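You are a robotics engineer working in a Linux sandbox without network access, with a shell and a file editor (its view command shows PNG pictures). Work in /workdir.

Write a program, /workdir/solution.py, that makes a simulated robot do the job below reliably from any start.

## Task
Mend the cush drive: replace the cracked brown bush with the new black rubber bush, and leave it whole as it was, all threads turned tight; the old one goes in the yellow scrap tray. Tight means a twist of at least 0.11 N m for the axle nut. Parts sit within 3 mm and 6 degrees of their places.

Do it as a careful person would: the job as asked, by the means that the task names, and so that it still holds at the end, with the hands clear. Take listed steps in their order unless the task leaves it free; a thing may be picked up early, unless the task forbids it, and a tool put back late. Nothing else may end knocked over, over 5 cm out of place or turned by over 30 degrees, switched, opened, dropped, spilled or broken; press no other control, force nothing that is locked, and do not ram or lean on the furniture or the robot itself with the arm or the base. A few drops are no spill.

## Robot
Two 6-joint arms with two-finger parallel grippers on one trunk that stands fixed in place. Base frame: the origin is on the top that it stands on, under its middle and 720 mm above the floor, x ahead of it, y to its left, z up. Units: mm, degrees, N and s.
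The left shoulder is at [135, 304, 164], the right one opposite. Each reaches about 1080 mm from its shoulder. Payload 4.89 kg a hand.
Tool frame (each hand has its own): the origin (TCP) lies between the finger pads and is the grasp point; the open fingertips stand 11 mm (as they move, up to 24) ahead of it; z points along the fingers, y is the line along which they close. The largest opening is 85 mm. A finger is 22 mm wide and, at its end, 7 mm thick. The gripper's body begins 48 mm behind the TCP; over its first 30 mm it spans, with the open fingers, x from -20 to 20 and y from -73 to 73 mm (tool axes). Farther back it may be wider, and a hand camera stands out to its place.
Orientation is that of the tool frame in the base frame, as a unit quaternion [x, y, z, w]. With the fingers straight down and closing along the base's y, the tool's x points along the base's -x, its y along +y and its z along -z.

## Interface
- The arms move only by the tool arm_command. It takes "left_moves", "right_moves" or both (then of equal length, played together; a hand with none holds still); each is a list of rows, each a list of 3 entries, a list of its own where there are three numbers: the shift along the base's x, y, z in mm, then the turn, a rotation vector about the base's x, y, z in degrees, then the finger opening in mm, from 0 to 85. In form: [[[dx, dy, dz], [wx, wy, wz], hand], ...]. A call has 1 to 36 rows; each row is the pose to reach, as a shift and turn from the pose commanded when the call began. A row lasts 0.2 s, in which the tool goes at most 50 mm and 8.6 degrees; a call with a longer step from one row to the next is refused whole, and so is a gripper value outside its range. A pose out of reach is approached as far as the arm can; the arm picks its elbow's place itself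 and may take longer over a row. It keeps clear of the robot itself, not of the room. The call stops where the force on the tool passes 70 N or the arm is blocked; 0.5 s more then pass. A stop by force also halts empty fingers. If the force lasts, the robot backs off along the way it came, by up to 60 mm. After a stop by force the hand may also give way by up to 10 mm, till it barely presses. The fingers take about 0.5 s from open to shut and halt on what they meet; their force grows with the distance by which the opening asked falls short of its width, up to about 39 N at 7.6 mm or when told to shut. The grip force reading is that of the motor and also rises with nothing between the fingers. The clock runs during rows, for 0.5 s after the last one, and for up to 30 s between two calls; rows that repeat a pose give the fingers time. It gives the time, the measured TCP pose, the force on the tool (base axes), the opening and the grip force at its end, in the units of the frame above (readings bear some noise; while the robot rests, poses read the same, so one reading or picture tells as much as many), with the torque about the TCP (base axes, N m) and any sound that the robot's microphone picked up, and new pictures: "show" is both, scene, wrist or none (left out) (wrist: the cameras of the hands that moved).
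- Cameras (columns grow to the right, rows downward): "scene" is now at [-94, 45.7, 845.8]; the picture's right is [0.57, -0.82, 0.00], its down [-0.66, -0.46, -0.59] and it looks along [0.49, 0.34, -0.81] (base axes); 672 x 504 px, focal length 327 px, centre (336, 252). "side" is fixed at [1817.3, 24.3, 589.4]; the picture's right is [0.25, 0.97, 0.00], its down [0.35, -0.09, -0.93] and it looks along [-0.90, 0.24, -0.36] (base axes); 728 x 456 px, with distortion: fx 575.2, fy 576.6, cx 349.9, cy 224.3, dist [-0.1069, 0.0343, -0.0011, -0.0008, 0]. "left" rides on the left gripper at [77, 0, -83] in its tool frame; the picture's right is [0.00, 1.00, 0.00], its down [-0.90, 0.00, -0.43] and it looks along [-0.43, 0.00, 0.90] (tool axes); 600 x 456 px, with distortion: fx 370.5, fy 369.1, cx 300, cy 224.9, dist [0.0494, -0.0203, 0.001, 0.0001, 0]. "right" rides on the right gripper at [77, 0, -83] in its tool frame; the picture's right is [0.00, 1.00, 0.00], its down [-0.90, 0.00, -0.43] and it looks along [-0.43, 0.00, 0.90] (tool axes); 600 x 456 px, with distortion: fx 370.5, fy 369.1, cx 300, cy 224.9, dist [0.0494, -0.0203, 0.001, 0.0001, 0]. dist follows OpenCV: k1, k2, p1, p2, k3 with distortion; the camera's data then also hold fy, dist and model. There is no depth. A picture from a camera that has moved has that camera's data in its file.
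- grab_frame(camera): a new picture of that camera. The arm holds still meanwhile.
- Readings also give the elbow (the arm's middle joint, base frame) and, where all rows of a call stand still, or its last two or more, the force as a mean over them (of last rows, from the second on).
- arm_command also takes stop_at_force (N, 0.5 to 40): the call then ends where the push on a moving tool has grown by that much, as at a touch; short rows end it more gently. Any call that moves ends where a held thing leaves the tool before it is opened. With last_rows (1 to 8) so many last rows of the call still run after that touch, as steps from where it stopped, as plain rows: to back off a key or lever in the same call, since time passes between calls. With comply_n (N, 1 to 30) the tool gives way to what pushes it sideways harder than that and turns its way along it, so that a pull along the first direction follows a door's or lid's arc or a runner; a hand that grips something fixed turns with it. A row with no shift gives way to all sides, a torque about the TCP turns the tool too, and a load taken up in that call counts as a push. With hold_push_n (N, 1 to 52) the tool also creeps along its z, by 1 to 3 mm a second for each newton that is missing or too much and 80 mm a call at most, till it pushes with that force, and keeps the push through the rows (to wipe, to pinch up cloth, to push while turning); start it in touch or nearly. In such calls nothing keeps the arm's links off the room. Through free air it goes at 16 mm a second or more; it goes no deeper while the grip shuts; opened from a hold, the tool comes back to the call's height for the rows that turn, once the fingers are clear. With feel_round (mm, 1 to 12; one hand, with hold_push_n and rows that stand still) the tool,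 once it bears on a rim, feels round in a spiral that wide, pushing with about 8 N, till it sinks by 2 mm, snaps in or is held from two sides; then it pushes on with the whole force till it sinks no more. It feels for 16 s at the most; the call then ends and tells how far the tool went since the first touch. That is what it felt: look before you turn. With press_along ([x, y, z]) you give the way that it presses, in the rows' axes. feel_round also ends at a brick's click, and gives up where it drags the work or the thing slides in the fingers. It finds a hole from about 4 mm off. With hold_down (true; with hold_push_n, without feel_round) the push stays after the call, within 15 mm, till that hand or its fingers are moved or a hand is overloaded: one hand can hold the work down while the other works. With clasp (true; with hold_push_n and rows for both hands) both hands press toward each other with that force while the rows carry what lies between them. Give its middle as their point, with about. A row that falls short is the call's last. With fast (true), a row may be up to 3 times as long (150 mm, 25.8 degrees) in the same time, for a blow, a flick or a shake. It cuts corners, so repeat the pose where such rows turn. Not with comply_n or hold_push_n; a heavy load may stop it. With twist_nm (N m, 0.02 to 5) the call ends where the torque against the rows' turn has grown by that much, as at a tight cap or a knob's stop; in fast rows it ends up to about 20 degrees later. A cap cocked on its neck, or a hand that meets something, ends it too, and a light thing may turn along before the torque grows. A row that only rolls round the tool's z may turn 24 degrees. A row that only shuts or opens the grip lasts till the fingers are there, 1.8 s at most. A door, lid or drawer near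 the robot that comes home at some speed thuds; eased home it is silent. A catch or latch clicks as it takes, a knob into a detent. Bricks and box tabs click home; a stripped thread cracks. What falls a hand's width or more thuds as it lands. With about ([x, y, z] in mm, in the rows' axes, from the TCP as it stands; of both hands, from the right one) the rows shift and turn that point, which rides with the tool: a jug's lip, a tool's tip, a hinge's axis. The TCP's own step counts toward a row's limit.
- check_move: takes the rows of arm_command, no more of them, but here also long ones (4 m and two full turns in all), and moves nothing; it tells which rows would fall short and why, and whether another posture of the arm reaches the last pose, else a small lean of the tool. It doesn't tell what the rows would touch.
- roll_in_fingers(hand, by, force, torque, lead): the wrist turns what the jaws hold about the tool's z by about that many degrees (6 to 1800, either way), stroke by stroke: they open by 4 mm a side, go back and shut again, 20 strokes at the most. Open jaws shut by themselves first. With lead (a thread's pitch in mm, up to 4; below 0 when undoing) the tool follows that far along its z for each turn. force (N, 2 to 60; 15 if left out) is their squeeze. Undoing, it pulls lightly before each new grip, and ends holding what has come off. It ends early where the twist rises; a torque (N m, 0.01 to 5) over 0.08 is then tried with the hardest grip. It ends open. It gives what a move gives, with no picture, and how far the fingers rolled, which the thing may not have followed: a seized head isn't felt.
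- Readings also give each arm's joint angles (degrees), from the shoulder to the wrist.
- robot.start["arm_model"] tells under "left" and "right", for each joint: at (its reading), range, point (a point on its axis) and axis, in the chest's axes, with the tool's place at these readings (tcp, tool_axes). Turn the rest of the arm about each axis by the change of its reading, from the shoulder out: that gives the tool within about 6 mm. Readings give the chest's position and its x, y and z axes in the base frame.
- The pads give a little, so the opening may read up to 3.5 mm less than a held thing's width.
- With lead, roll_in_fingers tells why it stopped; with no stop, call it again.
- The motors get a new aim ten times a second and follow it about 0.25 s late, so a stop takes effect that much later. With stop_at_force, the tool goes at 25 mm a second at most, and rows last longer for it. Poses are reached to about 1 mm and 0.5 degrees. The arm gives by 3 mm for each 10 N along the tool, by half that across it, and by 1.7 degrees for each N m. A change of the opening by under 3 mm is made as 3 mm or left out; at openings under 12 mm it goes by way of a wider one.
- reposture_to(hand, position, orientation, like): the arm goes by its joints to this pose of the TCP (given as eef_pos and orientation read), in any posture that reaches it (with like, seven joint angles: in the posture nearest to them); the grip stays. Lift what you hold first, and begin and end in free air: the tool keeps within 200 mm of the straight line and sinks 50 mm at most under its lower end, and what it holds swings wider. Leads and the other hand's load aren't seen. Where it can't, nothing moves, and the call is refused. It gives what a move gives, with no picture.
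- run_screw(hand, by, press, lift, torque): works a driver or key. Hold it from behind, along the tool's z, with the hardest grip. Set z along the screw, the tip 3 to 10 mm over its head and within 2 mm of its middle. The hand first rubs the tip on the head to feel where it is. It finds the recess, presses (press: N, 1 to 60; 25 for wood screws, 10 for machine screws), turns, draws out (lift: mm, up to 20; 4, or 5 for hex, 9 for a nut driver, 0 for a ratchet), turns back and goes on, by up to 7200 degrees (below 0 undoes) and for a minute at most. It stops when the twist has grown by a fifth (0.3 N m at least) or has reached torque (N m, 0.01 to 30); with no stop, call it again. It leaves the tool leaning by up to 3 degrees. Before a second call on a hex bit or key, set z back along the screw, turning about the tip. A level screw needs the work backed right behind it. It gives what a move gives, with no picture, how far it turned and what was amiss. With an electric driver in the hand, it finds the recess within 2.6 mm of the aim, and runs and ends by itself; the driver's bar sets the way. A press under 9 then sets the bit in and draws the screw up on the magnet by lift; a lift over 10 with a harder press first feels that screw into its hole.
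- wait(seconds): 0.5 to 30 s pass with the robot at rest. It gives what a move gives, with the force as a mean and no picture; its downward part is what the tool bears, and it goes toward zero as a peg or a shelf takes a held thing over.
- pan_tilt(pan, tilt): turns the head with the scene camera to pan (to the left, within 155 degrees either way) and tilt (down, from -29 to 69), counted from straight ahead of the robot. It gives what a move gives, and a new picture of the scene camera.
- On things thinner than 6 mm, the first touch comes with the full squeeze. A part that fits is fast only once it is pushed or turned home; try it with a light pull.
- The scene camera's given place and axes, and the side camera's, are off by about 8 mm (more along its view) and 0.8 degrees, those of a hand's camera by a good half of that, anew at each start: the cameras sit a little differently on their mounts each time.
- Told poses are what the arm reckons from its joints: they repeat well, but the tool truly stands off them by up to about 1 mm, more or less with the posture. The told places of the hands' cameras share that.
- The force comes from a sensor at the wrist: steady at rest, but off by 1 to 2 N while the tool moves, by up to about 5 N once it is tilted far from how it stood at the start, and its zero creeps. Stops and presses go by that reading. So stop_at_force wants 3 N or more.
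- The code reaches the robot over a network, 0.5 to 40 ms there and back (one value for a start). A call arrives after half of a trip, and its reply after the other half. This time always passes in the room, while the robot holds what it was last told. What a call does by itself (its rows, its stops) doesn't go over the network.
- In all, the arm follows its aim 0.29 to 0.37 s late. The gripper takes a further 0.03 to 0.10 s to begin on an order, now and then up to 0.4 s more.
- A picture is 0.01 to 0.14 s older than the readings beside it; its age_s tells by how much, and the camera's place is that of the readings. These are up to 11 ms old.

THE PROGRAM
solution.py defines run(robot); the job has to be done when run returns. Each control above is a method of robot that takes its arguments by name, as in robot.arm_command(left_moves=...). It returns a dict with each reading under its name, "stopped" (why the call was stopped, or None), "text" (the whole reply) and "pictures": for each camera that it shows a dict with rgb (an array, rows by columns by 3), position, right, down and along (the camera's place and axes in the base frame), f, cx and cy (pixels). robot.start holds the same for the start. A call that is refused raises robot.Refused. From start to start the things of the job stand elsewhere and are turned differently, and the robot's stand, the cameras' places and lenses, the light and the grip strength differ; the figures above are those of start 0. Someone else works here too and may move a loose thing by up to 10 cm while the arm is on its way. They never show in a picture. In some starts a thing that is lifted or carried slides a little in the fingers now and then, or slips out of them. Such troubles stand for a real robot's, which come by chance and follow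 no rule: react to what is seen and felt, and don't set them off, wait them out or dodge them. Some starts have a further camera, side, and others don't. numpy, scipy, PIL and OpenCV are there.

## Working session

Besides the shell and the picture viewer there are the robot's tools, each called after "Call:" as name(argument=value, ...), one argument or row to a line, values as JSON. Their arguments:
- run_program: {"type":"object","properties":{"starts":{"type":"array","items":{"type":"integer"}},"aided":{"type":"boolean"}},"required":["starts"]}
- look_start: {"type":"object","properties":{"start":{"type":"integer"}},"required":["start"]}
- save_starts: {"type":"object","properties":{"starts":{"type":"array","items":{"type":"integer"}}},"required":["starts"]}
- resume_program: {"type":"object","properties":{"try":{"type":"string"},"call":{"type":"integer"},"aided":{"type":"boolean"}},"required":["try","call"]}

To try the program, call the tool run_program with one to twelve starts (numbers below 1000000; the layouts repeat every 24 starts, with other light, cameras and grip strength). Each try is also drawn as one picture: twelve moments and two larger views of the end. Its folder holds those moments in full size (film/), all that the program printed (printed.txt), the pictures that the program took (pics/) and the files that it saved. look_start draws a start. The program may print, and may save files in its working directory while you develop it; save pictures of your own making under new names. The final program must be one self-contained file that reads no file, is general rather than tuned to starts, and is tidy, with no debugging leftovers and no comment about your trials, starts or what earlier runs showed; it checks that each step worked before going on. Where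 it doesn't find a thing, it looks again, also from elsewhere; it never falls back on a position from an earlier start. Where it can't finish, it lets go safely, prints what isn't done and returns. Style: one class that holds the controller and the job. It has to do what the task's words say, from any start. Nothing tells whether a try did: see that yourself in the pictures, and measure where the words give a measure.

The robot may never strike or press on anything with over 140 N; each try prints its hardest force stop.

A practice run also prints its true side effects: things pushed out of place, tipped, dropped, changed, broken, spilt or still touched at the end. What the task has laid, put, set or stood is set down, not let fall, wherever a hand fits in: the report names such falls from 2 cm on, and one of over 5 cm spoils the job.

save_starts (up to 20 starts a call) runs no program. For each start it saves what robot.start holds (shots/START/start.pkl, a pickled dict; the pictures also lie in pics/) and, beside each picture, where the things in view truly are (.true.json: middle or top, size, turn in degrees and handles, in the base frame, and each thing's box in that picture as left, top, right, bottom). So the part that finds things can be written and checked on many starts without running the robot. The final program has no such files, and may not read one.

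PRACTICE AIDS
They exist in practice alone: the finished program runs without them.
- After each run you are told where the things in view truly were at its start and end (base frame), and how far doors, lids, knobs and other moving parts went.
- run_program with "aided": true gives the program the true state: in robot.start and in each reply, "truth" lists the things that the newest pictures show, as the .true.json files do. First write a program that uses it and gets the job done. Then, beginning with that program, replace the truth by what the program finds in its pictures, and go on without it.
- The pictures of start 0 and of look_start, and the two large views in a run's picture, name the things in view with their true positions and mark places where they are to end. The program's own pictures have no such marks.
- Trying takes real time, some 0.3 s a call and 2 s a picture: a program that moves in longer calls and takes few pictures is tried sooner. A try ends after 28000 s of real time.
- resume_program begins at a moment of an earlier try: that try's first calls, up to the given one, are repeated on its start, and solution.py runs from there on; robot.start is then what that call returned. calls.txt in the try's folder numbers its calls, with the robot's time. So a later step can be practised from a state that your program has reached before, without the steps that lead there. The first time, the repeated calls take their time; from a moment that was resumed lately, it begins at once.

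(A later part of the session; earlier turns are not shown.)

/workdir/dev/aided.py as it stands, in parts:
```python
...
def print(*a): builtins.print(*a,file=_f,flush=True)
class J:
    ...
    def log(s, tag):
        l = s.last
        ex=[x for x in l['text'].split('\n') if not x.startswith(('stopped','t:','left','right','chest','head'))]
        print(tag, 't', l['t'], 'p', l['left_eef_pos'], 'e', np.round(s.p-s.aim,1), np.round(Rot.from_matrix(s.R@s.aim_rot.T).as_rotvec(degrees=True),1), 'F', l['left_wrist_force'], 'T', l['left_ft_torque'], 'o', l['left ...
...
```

Call:
run_program(
  starts=[1,2,3,4,5,6,7,8,9,10,11,12],
  aided=true,
)

```text
start 1: the program ran to its end; ended at 318 s after 204 calls; force stops 0; side effects: none; picture: runs/011_start1/film.png
truly, at the start (base frame, mm): sprocket carrier middle [700.0, 375.0, 59.0], turned 0.0 degrees; wheel spacer middle [700.0, 375.0, 83.0], turned 0.0 degrees; thick axle washer middle [700.0, 375.0, 93.0], turned 0.0 degrees; black rubber bush middle [672.0, 347.0, 44.0], turned 0.0 degrees; black rubber bush middle [735.0, 250.0, 12.0], turned -64.0 degrees; axle nut middle [700.0, 375.0, 102.0], turned 0.0 degrees; cracked brown bush middle [728.0, 347.0, 44.0], turned 0.0 degrees; scrap top [920.0, 375.0, 4.0], turned 0.0 degrees; leaflet middle [750.0, 671.0, 133.0], turned 13.0 degrees
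truly, at the end (base frame, mm): sprocket carrier middle [700.0, 375.0, 59.0], turned 0.0 degrees; wheel spacer middle [700.0, 375.0, 83.0], turned 0.0 degrees; thick axle washer middle [700.0, 375.0, 93.0], turned -1.0 degrees; black rubber bush middle [672.0, 347.0, 44.0], turned 0.0 degrees; black rubber bush middle [728.0, 347.0, 44.0], turned -109.0 degrees; axle nut middle [700.0, 375.0, 102.0], turned -61.0 degrees; cracked brown bush middle [920.0, 375.0, 16.0], turned 45.0 degrees; scrap top [920.0, 375.0, 4.0], turned 0.0 degrees; yellow scrap tray middle [920.0, 375.0, 15.0], turned 0.0 degrees; leaflet middle [750.0, 671.0, 133.0], turned 13.0 degrees

start 2: the program ran to its end; ended at 213 s after 136 calls; force stops 0; side effects: none; picture: runs/011_start2/film.png
truly, at the start (base frame, mm): sprocket carrier middle [700.0, 375.0, 59.0], turned 0.0 degrees; wheel spacer middle [700.0, 375.0, 83.0], turned 0.0 degrees; thick axle washer middle [700.0, 375.0, 93.0], turned 0.0 degrees; black rubber bush middle [672.0, 347.0, 44.0], turned 0.0 degrees; black rubber bush middle [556.0, 406.0, 12.0], turned 130.0 degrees; axle nut middle [700.0, 375.0, 102.0], turned 0.0 degrees; scrap top [920.0, 375.0, 4.0], turned 0.0 degrees; leaflet middle [693.0, 691.0, 133.0], turned 3.0 degrees
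truly, at the end (base frame, mm): sprocket carrier middle [700.0, 375.0, 59.0], turned 0.0 degrees; wheel spacer middle [380.0, 259.0, 6.0], turned 0.0 degrees; thick axle washer middle [490.0, 260.0, 4.0], turned 0.0 degrees; black rubber bush middle [672.0, 347.0, 44.0], turned 0.0 degrees; black rubber bush middle [728.0, 347.0, 44.0], turned 85.0 degrees; axle nut middle [560.0, 289.0, 6.0], turned 120.0 degrees; cracked brown bush middle [921.0, 375.0, 16.0], turned 45.0 degrees; scrap top [920.0, 375.0, 4.0], turned 0.0 degrees; yellow scrap tray middle [920.0, 375.0, 15.0], turned 0.0 degrees; leaflet middle [693.0, 691.0, 133.0], turned 3.0 degrees
LOST stuck sprocket carrier

start 3: the program ran to its end; ended at 238 s after 161 calls; force stops 0; side effects: none; picture: runs/011_start3/film.png
truly, at the start (base frame, mm): sprocket carrier middle [700.0, 375.0, 59.0], turned 0.0 degrees; wheel spacer middle [700.0, 375.0, 83.0], turned 0.0 degrees; thick axle washer middle [700.0, 375.0, 93.0], turned 0.0 degrees; black rubber bush middle [428.0, 442.0, 12.0], turned 89.0 degrees; axle nut middle [700.0, 375.0, 102.0], turned 0.0 degrees; cracked brown bush middle [728.0, 347.0, 44.0], turned 0.0 degrees; scrap top [920.0, 375.0, 4.0], turned 0.0 degrees; leaflet middle [619.0, 618.0, 133.0], turned 6.0 degrees
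truly, at the end (base frame, mm): sprocket carrier middle [700.0, 375.0, 60.0], turned 0.0 degrees; wheel spacer middle [700.0, 375.0, 84.0], turned 0.0 degrees; thick axle washer middle [482.0, 440.0, 4.0], turned 0.0 degrees; black rubber bush middle [729.0, 347.0, 45.0], turned 43.0 degrees; axle nut middle [570.0, 272.0, 6.0], turned 120.0 degrees; cracked brown bush middle [921.0, 377.0, 16.0], turned 45.0 degrees; scrap top [920.0, 375.0, 4.0], turned 0.0 degrees; leaflet middle [619.0, 618.0, 133.0], turned 6.0 degrees
LOST thick axle washer

start 4: the program ran to its end; ended at 103 s after 54 calls; force stops 0; side effects: none; picture: runs/011_start4/film.png
truly, at the start (base frame, mm): sprocket carrier middle [700.0, 425.0, 59.0], turned 0.0 degrees; wheel spacer middle [700.0, 425.0, 83.0], turned 0.0 degrees; thick axle washer middle [700.0, 425.0, 93.0], turned 0.0 degrees; black rubber bush middle [672.0, 397.0, 44.0], turned 0.0 degrees; black rubber bush middle [585.0, 341.0, 12.0], turned -88.0 degrees; axle nut middle [700.0, 425.0, 102.0], turned 0.0 degrees; cracked brown bush middle [728.0, 397.0, 44.0], turned 0.0 degrees; scrap top [920.0, 425.0, 4.0], turned 0.0 degrees; leaflet middle [572.0, 753.0, 133.0], turned 5.0 degrees
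truly, at the end (base frame, mm): sprocket carrier middle [700.0, 425.0, 59.0], turned 0.0 degrees; wheel spacer middle [700.0, 425.0, 83.0], turned 0.0 degrees; thick axle washer middle [700.0, 425.0, 93.0], turned 0.0 degrees; black rubber bush middle [672.0, 397.0, 44.0], turned 0.0 degrees; black rubber bush middle [585.0, 341.0, 12.0], turned -88.0 degrees; axle nut middle [581.0, 437.0, 6.0], turned 149.0 degrees; cracked brown bush middle [728.0, 397.0, 44.0], turned 0.0 degrees; scrap top [920.0, 425.0, 4.0], turned 0.0 degrees; leaflet middle [572.0, 753.0, 133.0], turned 5.0 degrees; yellow scrap tray middle [920.0, 425.0, 15.0], turned 0.0 degrees
LOST axle nut

start 5: the program ran to its end; ended at 314 s after 201 calls; force stops 0; side effects: none; picture: runs/011_start5/film.png
truly, at the start (base frame, mm): sprocket carrier middle [700.0, 375.0, 59.0], turned 0.0 degrees; wheel spacer middle [700.0, 375.0, 83.0], turned 0.0 degrees; thick axle washer middle [700.0, 375.0, 93.0], turned 0.0 degrees; black rubber bush middle [520.0, 324.0, 12.0], turned 134.0 degrees; axle nut middle [700.0, 375.0, 102.0], turned 0.0 degrees; cracked brown bush middle [728.0, 347.0, 44.0], turned 0.0 degrees; scrap top [920.0, 375.0, 4.0], turned 0.0 degrees; leaflet middle [738.0, 689.0, 133.0], turned -16.0 degrees
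truly, at the end (base frame, mm): sprocket carrier middle [700.0, 375.0, 59.0], turned 0.0 degrees; wheel spacer middle [700.0, 375.0, 83.0], turned 1.0 degrees; thick axle washer middle [700.0, 375.0, 93.0], turned 0.0 degrees; black rubber bush middle [728.0, 347.0, 44.0], turned 89.0 degrees; axle nut middle [700.0, 375.0, 102.0], turned -61.0 degrees; cracked brown bush middle [921.0, 375.0, 16.0], turned 45.0 degrees; scrap top [920.0, 375.0, 4.0], turned 0.0 degrees; yellow scrap tray middle [920.0, 375.0, 15.0], turned 0.0 degrees; leaflet middle [738.0, 689.0, 133.0], turned -16.0 degrees

start 6: the program ran to its end; ended at 319 s after 200 calls; force stops 0; side effects: none; picture: runs/011_start6/film.png
truly, at the start (base frame, mm): sprocket carrier middle [700.0, 375.0, 59.0], turned 0.0 degrees; wheel spacer middle [700.0, 375.0, 83.0], turned 0.0 degrees; thick axle washer middle [700.0, 375.0, 93.0], turned 0.0 degrees; black rubber bush middle [672.0, 347.0, 44.0], turned 0.0 degrees; black rubber bush middle [707.0, 261.0, 12.0], turned -71.0 degrees; axle nut middle [700.0, 375.0, 102.0], turned 0.0 degrees; scrap top [920.0, 375.0, 4.0], turned 0.0 degrees
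truly, at the end (base frame, mm): sprocket carrier middle [700.0, 375.0, 59.0], turned 0.0 degrees; wheel spacer middle [700.0, 375.0, 83.0], turned 0.0 degrees; thick axle washer middle [700.0, 375.0, 93.0], turned 0.0 degrees; black rubber bush middle [672.0, 347.0, 44.0], turned 0.0 degrees; black rubber bush middle [728.0, 347.0, 44.0], turned -116.0 degrees; axle nut middle [700.0, 375.0, 102.0], turned -61.0 degrees; cracked brown bush middle [921.0, 375.0, 16.0], turned 45.0 degrees; scrap top [920.0, 375.0, 4.0], turned 0.0 degrees; yellow scrap tray middle [920.0, 375.0, 15.0], turned 0.0 degrees; leaflet middle [754.0, 658.0, 133.0], turned -6.0 degrees

start 7: the program ran to its end; ended at 144 s after 86 calls; force stops 0; side effects: none; picture: runs/011_start7/film.png
truly, at the start (base frame, mm): sprocket carrier middle [700.0, 375.0, 59.0], turned 0.0 degrees; wheel spacer middle [700.0, 375.0, 83.0], turned 0.0 degrees; thick axle washer middle [700.0, 375.0, 93.0], turned 0.0 degrees; black rubber bush middle [435.0, 372.0, 12.0], turned -116.0 degrees; axle nut middle [700.0, 375.0, 102.0], turned 0.0 degrees; cracked brown bush middle [728.0, 347.0, 44.0], turned 0.0 degrees; scrap top [920.0, 375.0, 4.0], turned 0.0 degrees; leaflet middle [741.0, 645.0, 133.0], turned -5.0 degrees
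truly, at the end (base frame, mm): sprocket carrier middle [700.0, 375.0, 59.0], turned 0.0 degrees; wheel spacer middle [400.0, 440.0, 6.0], turned 0.0 degrees; thick axle washer middle [490.0, 320.0, 4.0], turned 0.0 degrees; black rubber bush middle [435.0, 372.0, 12.0], turned -116.0 degrees; axle nut middle [561.0, 290.0, 6.0], turned 120.0 degrees; cracked brown bush middle [728.0, 347.0, 44.0], turned 0.0 degrees; scrap top [920.0, 375.0, 4.0], turned 0.0 degrees; leaflet middle [741.0, 645.0, 133.0], turned -5.0 degrees; yellow scrap tray middle [920.0, 375.0, 15.0], turned 0.0 degrees
LOST sprocket carrier

start 8: the program ran to its end; ended at 322 s after 205 calls; force stops 0; side effects: none; picture: runs/011_start8/film.png
truly, at the start (base frame, mm): sprocket carrier middle [700.0, 375.0, 59.0], turned 0.0 degrees; wheel spacer middle [700.0, 375.0, 83.0], turned 0.0 degrees; thick axle washer middle [700.0, 375.0, 93.0], turned 0.0 degrees; black rubber bush middle [672.0, 347.0, 44.0], turned 0.0 degrees; black rubber bush middle [498.0, 267.0, 12.0], turned 7.0 degrees; axle nut middle [700.0, 375.0, 102.0], turned 0.0 degrees; scrap top [920.0, 375.0, 4.0], turned 0.0 degrees; leaflet middle [701.0, 586.0, 133.0], turned -1.0 degrees
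truly, at the end (base frame, mm): sprocket carrier middle [700.0, 375.0, 59.0], turned 0.0 degrees; wheel spacer middle [700.0, 375.0, 83.0], turned 0.0 degrees; thick axle washer middle [700.0, 374.0, 93.0], turned 0.0 degrees; black rubber bush middle [672.0, 347.0, 44.0], turned 0.0 degrees; black rubber bush middle [728.0, 347.0, 44.0], turned -37.0 degrees; axle nut middle [700.0, 375.0, 102.0], turned -62.0 degrees; cracked brown bush middle [920.0, 375.0, 16.0], turned 45.0 degrees; scrap top [920.0, 375.0, 4.0], turned 0.0 degrees; leaflet middle [701.0, 586.0, 133.0], turned -1.0 degrees; yellow scrap tray middle [920.0, 375.0, 15.0], turned 0.0 degrees

start 9: the program ran to its end; ended at 345 s after 203 calls; force stops 0; side effects: none; picture: runs/011_start9/film.png
truly, at the start (base frame, mm): sprocket carrier middle [700.0, 375.0, 59.0], turned 0.0 degrees; wheel spacer middle [700.0, 375.0, 83.0], turned 0.0 degrees; thick axle washer middle [700.0, 375.0, 93.0], turned 0.0 degrees; black rubber bush middle [728.0, 403.0, 44.0], turned 0.0 degrees; black rubber bush middle [624.0, 281.0, 12.0], turned -120.0 degrees; axle nut middle [700.0, 375.0, 102.0], turned 0.0 degrees; cracked brown bush middle [728.0, 347.0, 44.0], turned 0.0 degrees; scrap top [920.0, 375.0, 4.0], turned 0.0 degrees; leaflet middle [761.0, 660.0, 133.0], turned 12.0 degrees
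truly, at the end (base frame, mm): sprocket carrier middle [700.0, 375.0, 59.0], turned 0.0 degrees; wheel spacer middle [700.0, 375.0, 83.0], turned 0.0 degrees; thick axle washer middle [700.0, 375.0, 93.0], turned -1.0 degrees; black rubber bush middle [728.0, 403.0, 44.0], turned 0.0 degrees; black rubber bush middle [728.0, 347.0, 44.0], turned -166.0 degrees; axle nut middle [700.0, 375.0, 102.0], turned -77.0 degrees; cracked brown bush middle [920.0, 373.0, 16.0], turned 45.0 degrees; scrap top [920.0, 375.0, 4.0], turned 0.0 degrees; yellow scrap tray middle [920.0, 375.0, 15.0], turned 0.0 degrees; leaflet middle [761.0, 660.0, 133.0], turned 12.0 degrees

start 10: the program ran to its end; ended at 356 s after 202 calls; force stops 0; side effects: none; picture: runs/011_start10/film.png
truly, at the start (base frame, mm): sprocket carrier middle [700.0, 375.0, 59.0], turned 0.0 degrees; wheel spacer middle [700.0, 375.0, 83.0], turned 0.0 degrees; thick axle washer middle [700.0, 375.0, 93.0], turned 0.0 degrees; black rubber bush middle [728.0, 403.0, 44.0], turned 0.0 degrees; black rubber bush middle [481.0, 336.0, 12.0], turned -45.0 degrees; axle nut middle [700.0, 375.0, 102.0], turned 0.0 degrees; cracked brown bush middle [728.0, 347.0, 44.0], turned 0.0 degrees; scrap top [920.0, 375.0, 4.0], turned 0.0 degrees; leaflet middle [678.0, 663.0, 133.0], turned 7.0 degrees
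truly, at the end (base frame, mm): sprocket carrier middle [700.0, 375.0, 59.0], turned 0.0 degrees; wheel spacer middle [700.0, 375.0, 83.0], turned 0.0 degrees; thick axle washer middle [700.0, 375.0, 93.0], turned 0.0 degrees; black rubber bush middle [728.0, 403.0, 44.0], turned 0.0 degrees; black rubber bush middle [728.0, 347.0, 44.0], turned -89.0 degrees; axle nut middle [700.0, 375.0, 102.0], turned -61.0 degrees; cracked brown bush middle [920.0, 373.0, 16.0], turned 45.0 degrees; scrap top [920.0, 375.0, 4.0], turned 0.0 degrees; yellow scrap tray middle [920.0, 375.0, 15.0], turned 0.0 degrees; leaflet middle [678.0, 663.0, 133.0], turned 7.0 degrees

start 11: the program ran to its end; ended at 315 s after 200 calls; force stops 0; side effects: none; picture: runs/011_start11/film.png
truly, at the start (base frame, mm): sprocket carrier middle [700.0, 375.0, 59.0], turned 0.0 degrees; wheel spacer middle [700.0, 375.0, 83.0], turned 0.0 degrees; thick axle washer middle [700.0, 375.0, 93.0], turned 0.0 degrees; black rubber bush middle [513.0, 382.0, 12.0], turned 97.0 degrees; axle nut middle [700.0, 375.0, 102.0], turned 0.0 degrees; cracked brown bush middle [728.0, 347.0, 44.0], turned 0.0 degrees; scrap top [920.0, 375.0, 4.0], turned 0.0 degrees
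truly, at the end (base frame, mm): sprocket carrier middle [700.0, 375.0, 59.0], turned 0.0 degrees; wheel spacer middle [700.0, 375.0, 83.0], turned 0.0 degrees; thick axle washer middle [700.0, 375.0, 93.0], turned 0.0 degrees; black rubber bush middle [728.0, 347.0, 44.0], turned 52.0 degrees; axle nut middle [700.0, 375.0, 102.0], turned -62.0 degrees; cracked brown bush middle [920.0, 376.0, 16.0], turned 45.0 degrees; scrap top [920.0, 375.0, 4.0], turned 0.0 degrees; leaflet middle [804.0, 626.0, 133.0], turned -13.0 degrees; yellow scrap tray middle [920.0, 375.0, 15.0], turned 0.0 degrees

start 12: the program ran to its end; ended at 189 s after 117 calls; force stops 0; side effects: none; picture: runs/011_start12/film.png
truly, at the start (base frame, mm): sprocket carrier middle [700.0, 375.0, 59.0], turned 0.0 degrees; wheel spacer middle [700.0, 375.0, 83.0], turned 0.0 degrees; thick axle washer middle [700.0, 375.0, 93.0], turned 0.0 degrees; black rubber bush middle [672.0, 347.0, 44.0], turned 0.0 degrees; black rubber bush middle [388.0, 364.0, 12.0], turned 117.0 degrees; axle nut middle [700.0, 375.0, 102.0], turned 0.0 degrees; cracked brown bush middle [728.0, 347.0, 44.0], turned 0.0 degrees; scrap top [920.0, 375.0, 4.0], turned 0.0 degrees
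truly, at the end (base frame, mm): sprocket carrier middle [560.0, 426.0, 18.0], turned 0.0 degrees; wheel spacer middle [440.0, 421.0, 6.0], turned 0.0 degrees; thick axle washer middle [490.0, 320.0, 4.0], turned 0.0 degrees; black rubber bush middle [728.0, 403.0, 44.0], turned 0.0 degrees; black rubber bush middle [672.0, 403.0, 44.0], turned 0.0 degrees; black rubber bush middle [672.0, 347.0, 44.0], turned 0.0 degrees; black rubber bush middle [729.0, 346.0, 49.0], turned 73.0 degrees; axle nut middle [561.0, 290.0, 6.0], turned 120.0 degrees; cracked brown bush middle [920.0, 375.0, 16.0], turned 45.0 degrees; scrap top [920.0, 375.0, 4.0], turned 0.0 degrees; yellow scrap tray middle [920.0, 375.0, 15.0], turned 0.0 degrees; leaflet middle [678.0, 694.0, 133.0], turned 20.0 degrees
LOST stuck black rubber bush
```

```bash
cd /workdir; cat > dev/slips.py <<'EOF'
import sys,re,glob
import numpy as np
for d in sorted(glob.glob(sys.argv[1]), key=lambda x:int(x.split('start')[1])):
    print('==',d); last={}
    for l in open(d+'/log.txt'):
        m=re.match(r'\s+HELD (.*?) \[(.*?)\] yaw (\S+) tilt (\S+)',l)
        if m:
            n=m[1]; v=np.array(m[2].split(),float)
            if n in last and (np.abs(v-last[n]).max()>1.7 or float(m[4])>1): print('  SLIDE',n,last[n],v,m[3],m[4])
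            last[n]=v
        elif re.search('MOVED|LOST|^seat|^feel|left the|thud|limit|blocked',l): print('  ',l.strip()[:200])
        elif 'snap' in l: print('   snap', re.search(r'F \[.*?\]',l)[0])
EOF
python3 dev/slips.py 'runs/011_*'
```

```text
== runs/011_start1
   seat [ 28.28427125 -28.28427125]
   feel t 170.6 p [728.6, 346.1, 72.8] e [0. 0. 0.] [-0.2 -0.5 -0. ] F [0.5, 0.1, 1.4] T [-0.04, 0.11, -0.02] o 26.1 g 33.2 stopped in row 2 (left hand): it sank and bears again, or is held from two side
   snap F [-7.0, -0.4, 21.5]
  SLIDE sprocket carrier [-0.8  0.4 30.5] [ 1.3  0.7 28.8] 0.0 0
   feel t 202.8 p [701.0, 375.0, 88.3] e [0. 0. 0.] [-0.1  0.1 -0. ] F [0.3, 0.6, -5.9] T [-0.09, 0.05, -0.01] o 44.1 g 38.5 stopped in row 2 (left hand): it sank and bears again, or is held from two sid
== runs/011_start2
   seat [ 28.28427125 -28.28427125]
   snap F [-5.5, -0.2, 18.9]
  SLIDE sprocket carrier [-0.3 -0.4 29. ] [-0.6  0.3 33. ] 0.0 0
   feel t 208.2 p [699.2, 375.3, 92.4] e [0. 0. 0.] [-0.1 -0.5  0. ] F [1.6, -0.7, -3.6] T [0.09, 0.0, 0.01] o 44.0 g 45.8 stopped in row 2 (left hand): it sank and bears again, or is held from two sides
   LOST stuck sprocket carrier
== runs/011_start3
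  SLIDE axle nut [-0.6 -0.9 23.1] [-0.7  1.1 23.4] 120.0 0
   seat [ 28.28427125 -28.28427125]
  SLIDE cracked brown bush [ 0.4  1.  27.3] [-1.3  2.3 26.9] 45.0 0
   feel t 178.5 p [727.9, 346.0, 72.9] e [0. 0. 0.] [ 0.  -0.3 -0. ] F [0.4, -0.3, 0.7] T [0.03, 0.1, 0.01] o 25.9 g 38.6 stopped in row 2 (left hand): it sank and bears again, or is held from two sides;
   feel t 224.8 p [699.9, 374.0, 103.5] e [0. 0. 0.] [-0.3 -0.1  0. ] F [0.7, -0.2, 0.3] T [0.03, 0.09, 0.02] o 22.7 g 39.3 stopped in row 2 (left hand): it sank and bears again, or is held from two side
  SLIDE thick axle washer [ 0.   0.4 20.6] [57.4 29.2 20.9] 0.0 0
  SLIDE thick axle washer [57.4 29.2 20.9] [57.6 29.3 41.1] 0.0 0
   LOST thick axle washer
== runs/011_start4
   over t 99.6 p [560.3, 437.9, 165.9] e [0. 0. 0.] [ 0.1 -0.2  0. ] F [0.1, -0.1, -0.1] T [0.02, 0.02, 0.01] o 8.5 g 0.0 stopped in row 16 (left hand): the held thing left the tool; the commanded pose i
  SLIDE axle nut [ 0.  -0.2 23.8] [-13.3 -15.2 160. ] 149.0 0
   LOST axle nut
== runs/011_start5
   seat [ 28.28427125 -28.28427125]
   snap F [-8.1, -1.2, 26.8]
== runs/011_start6
   seat [ 28.28427125 -28.28427125]
   snap F [-5.2, 0.0, 18.2]
   feel t 219.0 p [699.3, 374.7, 103.0] e [0. 0. 0.] [-0.  -0.3 -0. ] F [0.0, 0.3, 0.4] T [-0.02, 0.02, 0.0] o 22.9 g 34.2 stopped in row 2 (left hand): it sank and bears again, or is held from two sides
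== runs/011_start7
   lift t 140.4 p [700.1, 374.9, 163.5] e [ 0.3 -0.   0. ] [ 0.1 -0.   0. ] F [-0.1, 0.1, 0.8] T [0.01, -0.03, 0.0] o 34.1 g 0.1 stopped in row 10 (left hand): the held thing left the tool; the commanded
  SLIDE sprocket carrier [-0.6  0.1 30.5] [ 1.000e-01 -1.000e-01  1.045e+02] 0.0 0
   LOST sprocket carrier
== runs/011_start8
   seat [ 28.28427125 -28.28427125]
   snap F [-8.4, -0.9, 25.2]
  SLIDE sprocket carrier [-0.5 -0.7 30.6] [-0.2 -0.  28.8] 0.0 0
   feel t 203.0 p [699.7, 375.7, 88.2] e [0. 0. 0.] [ 0.  -0.3  0. ] F [1.5, -0.2, -4.5] T [-0.01, -0.08, -0.03] o 44.0 g 36.3 stopped in row 2 (left hand): it sank and bears again, or is held from two s
   feel t 253.7 p [699.4, 375.6, 131.8] e [0. 0. 0.] [-0.3 -0.6 -0. ] F [-0.7, 0.6, 0.9] T [-0.01, -0.11, -0.01] o 16.7 g 34.8 stopped in row 2 (left hand): it sank and bears again, or is held from two s
== runs/011_start9
  SLIDE axle nut [ 1.2  1.4 24.2] [ 1.  -0.5 23.6] 120.0 1
   seat [ 28.28427125 -28.28427125]
  SLIDE black rubber bush [-0.5 -0.7 27. ] [-1.2 -0.9 27.3] -166.0 2
   feel t 176.8 p [727.6, 347.6, 73.2] e [0. 0. 0.] [-0.1 -0.2 -0. ] F [-0.3, 1.0, 2.1] T [-0.05, -0.03, 0.01] o 25.6 g 32.6 stopped in row 2 (left hand): it sank and bears again, or is held from two sid
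   snap F [-3.6, 1.3, 14.2]
   feel t 235.4 p [699.4, 375.5, 114.1] e [0. 0. 0.] [ 0.3 -0.5 -0. ] F [0.5, 0.5, 1.4] T [-0.02, -0.02, 0.02] o 31.9 g 33.0 stopped in row 2 (left hand): it sank and bears again, or is held from two sid
   feel t 270.2 p [700.1, 376.1, 131.8] e [0. 0. 0.] [-0.9 -0.2  0. ] F [-1.5, 1.6, 9.8] T [-0.04, 0.07, 0.01] o 16.8 g 32.2  ['the left tool went since the first touch: [-0.1, 0.5, -0.2]']
== runs/011_start10
   seat [ 28.28427125 -28.28427125]
   feel t 192.3 p [727.8, 347.1, 72.4] e [0. 0. 0.] [ 0.5 -0.8 -0. ] F [0.0, 1.0, 0.9] T [0.09, 0.01, 0.02] o 25.8 g 43.3 stopped in row 2 (left hand): it sank and bears again, or is held from two sides;
   snap F [-3.2, 0.4, 11.8]
  SLIDE sprocket carrier [-0.2 -0.1 30.9] [ 0.6 -0.3 28.6] -1.0 0
   feel t 226.3 p [700.6, 376.2, 87.8] e [0. 0. 0.] [-0.1  0.1 -0. ] F [-0.1, -0.5, -5.0] T [0.03, -0.08, 0.02] o 44.1 g 47.3 stopped in row 2 (left hand): it sank and bears again, or is held from two si
   feel t 249.3 p [699.6, 376.0, 103.0] e [0. 0. 0.] [-0.2 -0.8  0. ] F [0.7, -1.1, 0.6] T [0.1, -0.04, 0.04] o 22.8 g 43.5 stopped in row 2 (left hand): it sank and bears again, or is held from two side
== runs/011_start11
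   seat [ 28.28427125 -28.28427125]
   snap F [-8.1, -0.1, 25.1]
  SLIDE sprocket carrier [ 0.6  0.5 30.9] [ 0.7  0.6 29. ] 0.0 0
== runs/011_start12
   seat [ 28.28427125 -28.28427125]
   feel t 183.6 p [729.0, 345.6, 76.2] e [0. 0. 0.] [ 0.2 -0.1  0. ] F [0.4, -0.1, 0.1] T [-0.07, -0.06, 0.0] o 26.0 g 35.3 stopped in row 2 (left hand): it sank and bears again, or is held from two side
  SLIDE black rubber bush [ 0.   0.1 27. ] [ 0.2  0.2 27.1] 73.0 4
   LOST stuck black rubber bush
```

```bash
cd /workdir; ls; ls dev runs; cat dev/aided.py
```

```text
dev
pics
runs
shots
solution.py
start0
tmp
dev:
aided.py
base.py
e1.py
e2.py
e3.py
e4.py
e5.py
e6.py
e7.py
mont.py
slips.py

runs:
003_start0
004_start0
005_start0
006_start0
007_start0
008_start0
009_start0
010_start1
010_start2
010_start3
010_start4
010_start5
010_start6
011_start1
011_start10
011_start11
011_start12
011_start2
011_start3
011_start4
011_start5
011_start6
011_start7
011_start8
011_start9
import numpy as np, cv2, pickle
from scipy.spatial.transform import Rotation as Rot
DOWN = np.diag([-1., 1., -1.])
def attitude(yaw, pitch=0.):
    return Rot.from_euler('ZY', [yaw, pitch], degrees=True).as_matrix() @ DOWN
class Lost(Exception): pass
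import builtins
_f=open('log.txt','w')
def print(*a): builtins.print(*a,file=_f,flush=True)
class J:
    def __init__(s, robot):
        s.r = robot; s.last = robot.start; s.opening = 85.
        s.aim = s.p; s.aim_rot = s.R
        s.yaw = np.degrees(np.arctan2(-s.R[1,0], -s.R[0,0])); s.pitch = 0.; s.n = 0; s.T = {}; s.held=None
        s.upd(robot.start)
    def upd(s, r):
        for t in r.get('truth') or []:
            n = t['name']
            if n == 'black rubber bush' and 'hub' in s.T and t['centre'][2]==44 and abs(np.hypot(*(np.array(t['centre'][:2])-s.T['hub']))-40)<2 and np.hypot(*(np.array(t['centre'][:2])-s.T.get('seat',np.zeros(2))))>5: continue
            s.T[n] = t
    @property
    def p(s): return np.array(s.last['left_eef_pos'], float)
    @property
    def R(s): return Rot.from_quat(s.last['left_orientation']).as_matrix()
    def log(s, tag):
        l = s.last
        ex=[x for x in l['text'].split('\n') if not x.startswith(('stopped','t:','left','right','chest','head'))]
        print(tag, 't', l['t'], 'p', l['left_eef_pos'], 'e', np.round(s.p-s.aim,1), np.round(Rot.from_matrix(s.R@s.aim_rot.T).as_rotvec(degrees=True),1), 'F', l['left_wrist_force'], 'T', l['left_ft_torque'], 'o', l['left_opening'], 'g', l['left_finger_force'], l['stopped'] or '', ex or '')
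    def play(s, poses, opening, tag, **k):
        for i in range(0, len(poses), 36):
            chunk = poses[i:i+36]
            rows = [[(p-s.aim).tolist(), Rot.from_matrix(attitude(y,q)@s.aim_rot.T).as_rotvec(degrees=True).tolist(), float(opening)] for p,y,q in chunk]
            start = s.aim.copy(); y0=s.yaw
            s.last = s.r.arm_command(left_moves=rows, **k)
            s.opening = opening
            p,s.yaw,s.pitch = chunk[-1]
            if s.last['stopped'] or 'hold_push_n' in k:
                ym = np.degrees(np.arctan2(s.R[0,1]*-1, s.R[1,1]))
                ys = np.array([y0]+[c[1] for c in chunk]); j=np.argmin(np.abs((ys-ym+180)%360-180))
                s.yaw = ys[j] + (ym-ys[j]+180)%360-180
                if np.abs(p-start)[:2].max()<1.5 and 'feel_round' not in k: s.aim = np.array([p[0],p[1],s.p[2]])
                else: s.aim = s.p
                s.aim_rot = attitude(s.yaw, s.pitch)
                s.log(tag); return False
            s.aim = p.copy(); s.aim_rot = attitude(s.yaw, s.pitch)
            s.log(tag)
            if np.abs(s.last['left_wrist_force'][:2]).max()<2 and -7.5<s.last['left_wrist_force'][2]<1.5:
                s.aim += 0.15*(s.p-s.aim)
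                s.aim_rot = Rot.from_rotvec(0.15*Rot.from_matrix(s.R@s.aim_rot.T).as_rotvec()).as_matrix()@s.aim_rot
        return True
    def go(s, *points, yaw=None, pitch=0., opening=None, step=40., turn=7.5, tag='go', **k):
        opening = s.opening if opening is None else opening
        yaw = s.yaw if yaw is None else yaw
        poses=[]; at=s.aim; y,q=s.yaw,s.pitch
        pts=[np.array(p,float) for p in points] or [s.aim.copy()]
        lens=[np.hypot(*(b-a)[:2]) for a,b in zip([at]+pts,pts)]
        turn_at=int(np.argmax(lens))
        for j,p in enumerate(pts):
            y1,q1 = (yaw,pitch) if j>=turn_at else (y,q)
            n=int(max(1,np.ceil(np.linalg.norm(p-at)/step),np.ceil(np.hypot(y1-y,q1-q)/turn)))
            poses += [(at+(p-at)*i/n, y+(y1-y)*i/n, q+(q1-q)*i/n) for i in range(1,n+1)]
            at,y,q=p,y1,q1
        return s.play(poses, opening, tag, **k)
    def jaws(s, o): return s.play([(s.aim.copy(), s.yaw, s.pitch)], o, 'jaws')
    def shot(s, name):
        r = s.r.grab_frame(camera='left'); s.upd(r)
        pic = r['pictures']['left']; s.n += 1
        pickle.dump(dict(pic=pic, tcp=s.p, R=s.R, truth=r.get('truth'), opening=s.last['left_opening']), open('%02d_%s.pkl'%(s.n,name),'wb'))
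        if s.held:
            t=s.T[s.held]; print('   HELD', s.held, np.round(s.R.T@(np.array(t['centre'])-s.p),1), 'yaw', t['yaw'], 'tilt', t['tilt'], t['centre'])
    def over(s, xy, z, yaw=None, opening=None, safe=165):
        h=max(safe,z,s.aim[2]) if np.hypot(*(np.array(xy)-s.aim[:2]))>20 else max(z,s.aim[2])
        if opening is not None and h-s.aim[2]>1: s.go([*s.aim[:2],h])
        ok=s.go([*s.aim[:2],h],[*xy,h],[*xy,z],yaw=yaw,opening=opening,tag='over')
        if s.held and s.last['left_opening']<s.width-3: s.shot('lost'); raise Lost(s.held)
        return ok
    def pick(s, name, z, yaw, op, width):
        for i in range(3):
            c=np.array(s.T[name]['centre'],float)
            s.over(c[:2], max(z+55, 95), yaw, op); s.shot('hover_'+name.split()[-1])
            if np.hypot(*(np.array(s.T[name]['centre'])-c)[:2])<2: break
            print('   MOVED', name, c, s.T[name])
        s.go([*c[:2], z], step=15)
        s.jaws(width-10); s.held=name; s.width=width
        s.shot('grip_'+name.split()[-1])
    def lift(s, dz, step=8):
        s.go(s.aim+[0,0,dz], step=step, tag='lift')
        if s.last['left_opening']<s.width-3: s.shot('lost'); raise Lost(s.held)
    def put(s, xy, z, op, yaw=None):
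        s.over(xy, z+8, yaw); s.shot('carried_'+s.held.split()[-1])
        s.go([*xy, z-6], step=4, stop_at_force=4, tag='set')
        s.jaws(op); s.held=None
    def fit(s, xy, z, z_above, op, yaw=None, force=5):
        s.over(xy, z_above, yaw); s.shot('above_'+s.held.split()[-1])
        s.go([*xy, z-4], step=5, stop_at_force=force, tag='fit')
        if s.p[2]>z+2.5:
            s.play([(s.aim.copy(),s.yaw,0.)]*2, s.opening, 'feel', hold_push_n=10, feel_round=5)
            s.go([*s.aim[:2], z-4], step=5, stop_at_force=force, tag='fit')
            if s.p[2]>z+2.5: s.shot('stuck'); raise Lost('stuck '+s.held)
        if op: s.jaws(op); s.held=None
    def job(s):
        s.go([*s.aim[:2],400],[430,380,400],yaw=0); s.shot('survey0')
        s.go([720,380,400]); s.shot('survey1')
        H=np.array(s.T['sprocket carrier']['centre'][:2]); s.T['hub']=H
        for yaw in [120,0,-120]:
            s.go([*H,185],yaw=yaw); s.shot('cal%d'%yaw)
        bush=np.array(s.T['black rubber bush']['centre'][:2])
        taken=[(bush,40),(H,125)]
        spots={}
        for name,r,pref in [('sprocket carrier',85,(440,370)),('axle nut',35,(570,300)),('thick axle washer',35,(570,350)),('wheel spacer',35,(570,400))]:
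            c=[np.array([x,y],float) for x in range(350,800,10) for y in range(int(H[1])-150+int(r),int(H[1])+105-int(r),10)]
            c=[q for q in c if all(np.linalg.norm(q-o)>r+ro for o,ro in taken)]
            if not c: c=[np.array([340,H[1]+50.]),np.array([340,H[1]-70.]),np.array([560,H[1]+50.])]; c=[max(c,key=lambda q:np.linalg.norm(q-bush))]
            spots[name]=min(c,key=lambda q:np.linalg.norm(q-pref)); taken.append((spots[name],r))
        print(spots)
        s.go([*H,150],yaw=-150,opening=30); s.go([*H,124],step=10)
        for k in range(10):
            z=124+1.25*k
            s.jaws(8); s.go([*H,z+1.25],yaw=150,turn=22,tag='undo')
            if k>=5:
                s.go([*H,z+4],step=2,tag='pull')
                if s.last['left_wrist_force'][2]>-2.5: break
                s.go([*H,z+1.25])
            s.jaws(28); s.go(yaw=-150,turn=22)
        s.held='axle nut'; s.width=17; s.shot('grip_nut'); s.lift(20)
        s.put(spots['axle nut'],28.5,34,yaw=30)
        s.pick('thick axle washer',114,0,46,32); s.lift(35); s.put(spots['thick axle washer'],25,46)
        s.pick('wheel spacer',103,0,38,23); s.lift(45); s.put(spots['wheel spacer'],26,38)
        s.pick('sprocket carrier',89.5,0,56,44); s.lift(75); s.put(spots['sprocket carrier'],48.5,56)
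        s.over(H,170,0,40); s.shot('hub')
        seat=np.array(s.T['cracked brown bush']['centre'][:2]); d=seat-H; seat=H+40*d/np.linalg.norm(d); s.T['seat']=seat
        yaw=np.degrees(np.arctan2(d[1],d[0])); print('seat',seat-H)
        s.pick('cracked brown bush',71.5,yaw,40,26); s.lift(20,3)
        s.put(s.T['scrap']['top'][:2],43.5,38,yaw=0)
        s.go(s.aim+[0,0,90]); s.shot('tray')
        b=np.array(s.T['black rubber bush']['centre'][:2]); d=b-H
        by = 90 if (np.linalg.norm(d)<130 and d[0]>60) else 0
        s.pick('black rubber bush',39.5,by,42,26); s.lift(20)
        s.fit(seat,72,95,None,yaw=yaw)
        for i in range(10):
            s.go(s.aim+[0,0,-1.5],tag='press')
            if 'snap' in s.last['text'] or s.last['left_wrist_force'][2]>45: break
        s.jaws(40); s.held=None; s.aim=s.p
        s.over(H,170,0,40); s.shot('hub2')
        s.pick('sprocket carrier',48.5,s.T['sprocket carrier']['yaw'],56,44); s.lift(20); s.fit(H,89.5,162,56,yaw=0,force=8)
        s.pick('wheel spacer',26,0,38,23); s.lift(20); s.fit(H,103,143,38)
        s.pick('thick axle washer',25,0,46,32); s.lift(20); s.fit(H,114,142,46)
        ny=(s.T['axle nut']['yaw']+30+30)%60-30
        s.pick('axle nut',28.5,ny,34,17); s.lift(20); s.fit(H,132.5,145,None,yaw=150)
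        z=s.p[2]-0.7
        for k in range(10):
            ok=s.go([*H,z-1.25],yaw=-150,turn=22,twist_nm=0.15,tag='screw'); z-=1.25
            if not ok: break
            s.jaws(28); s.go(yaw=150,turn=22); s.jaws(8)
        for i in range(6):
            s.go(yaw=s.yaw-1.5,tag='snug')
            if s.last['left_ft_torque'][2]>0.25: break
        s.jaws(30); s.held=None
        s.go([*H,185]); s.shot('end')
def run(robot):
    j=J(robot)
    try: j.job()
    except Lost as e:
        print('LOST',e); builtins.print('LOST',e); j.held=None
        j.r.wait(seconds=2); j.go([*j.aim[:2],260],opening=85); j.shot('after')
        print(j.T)
```

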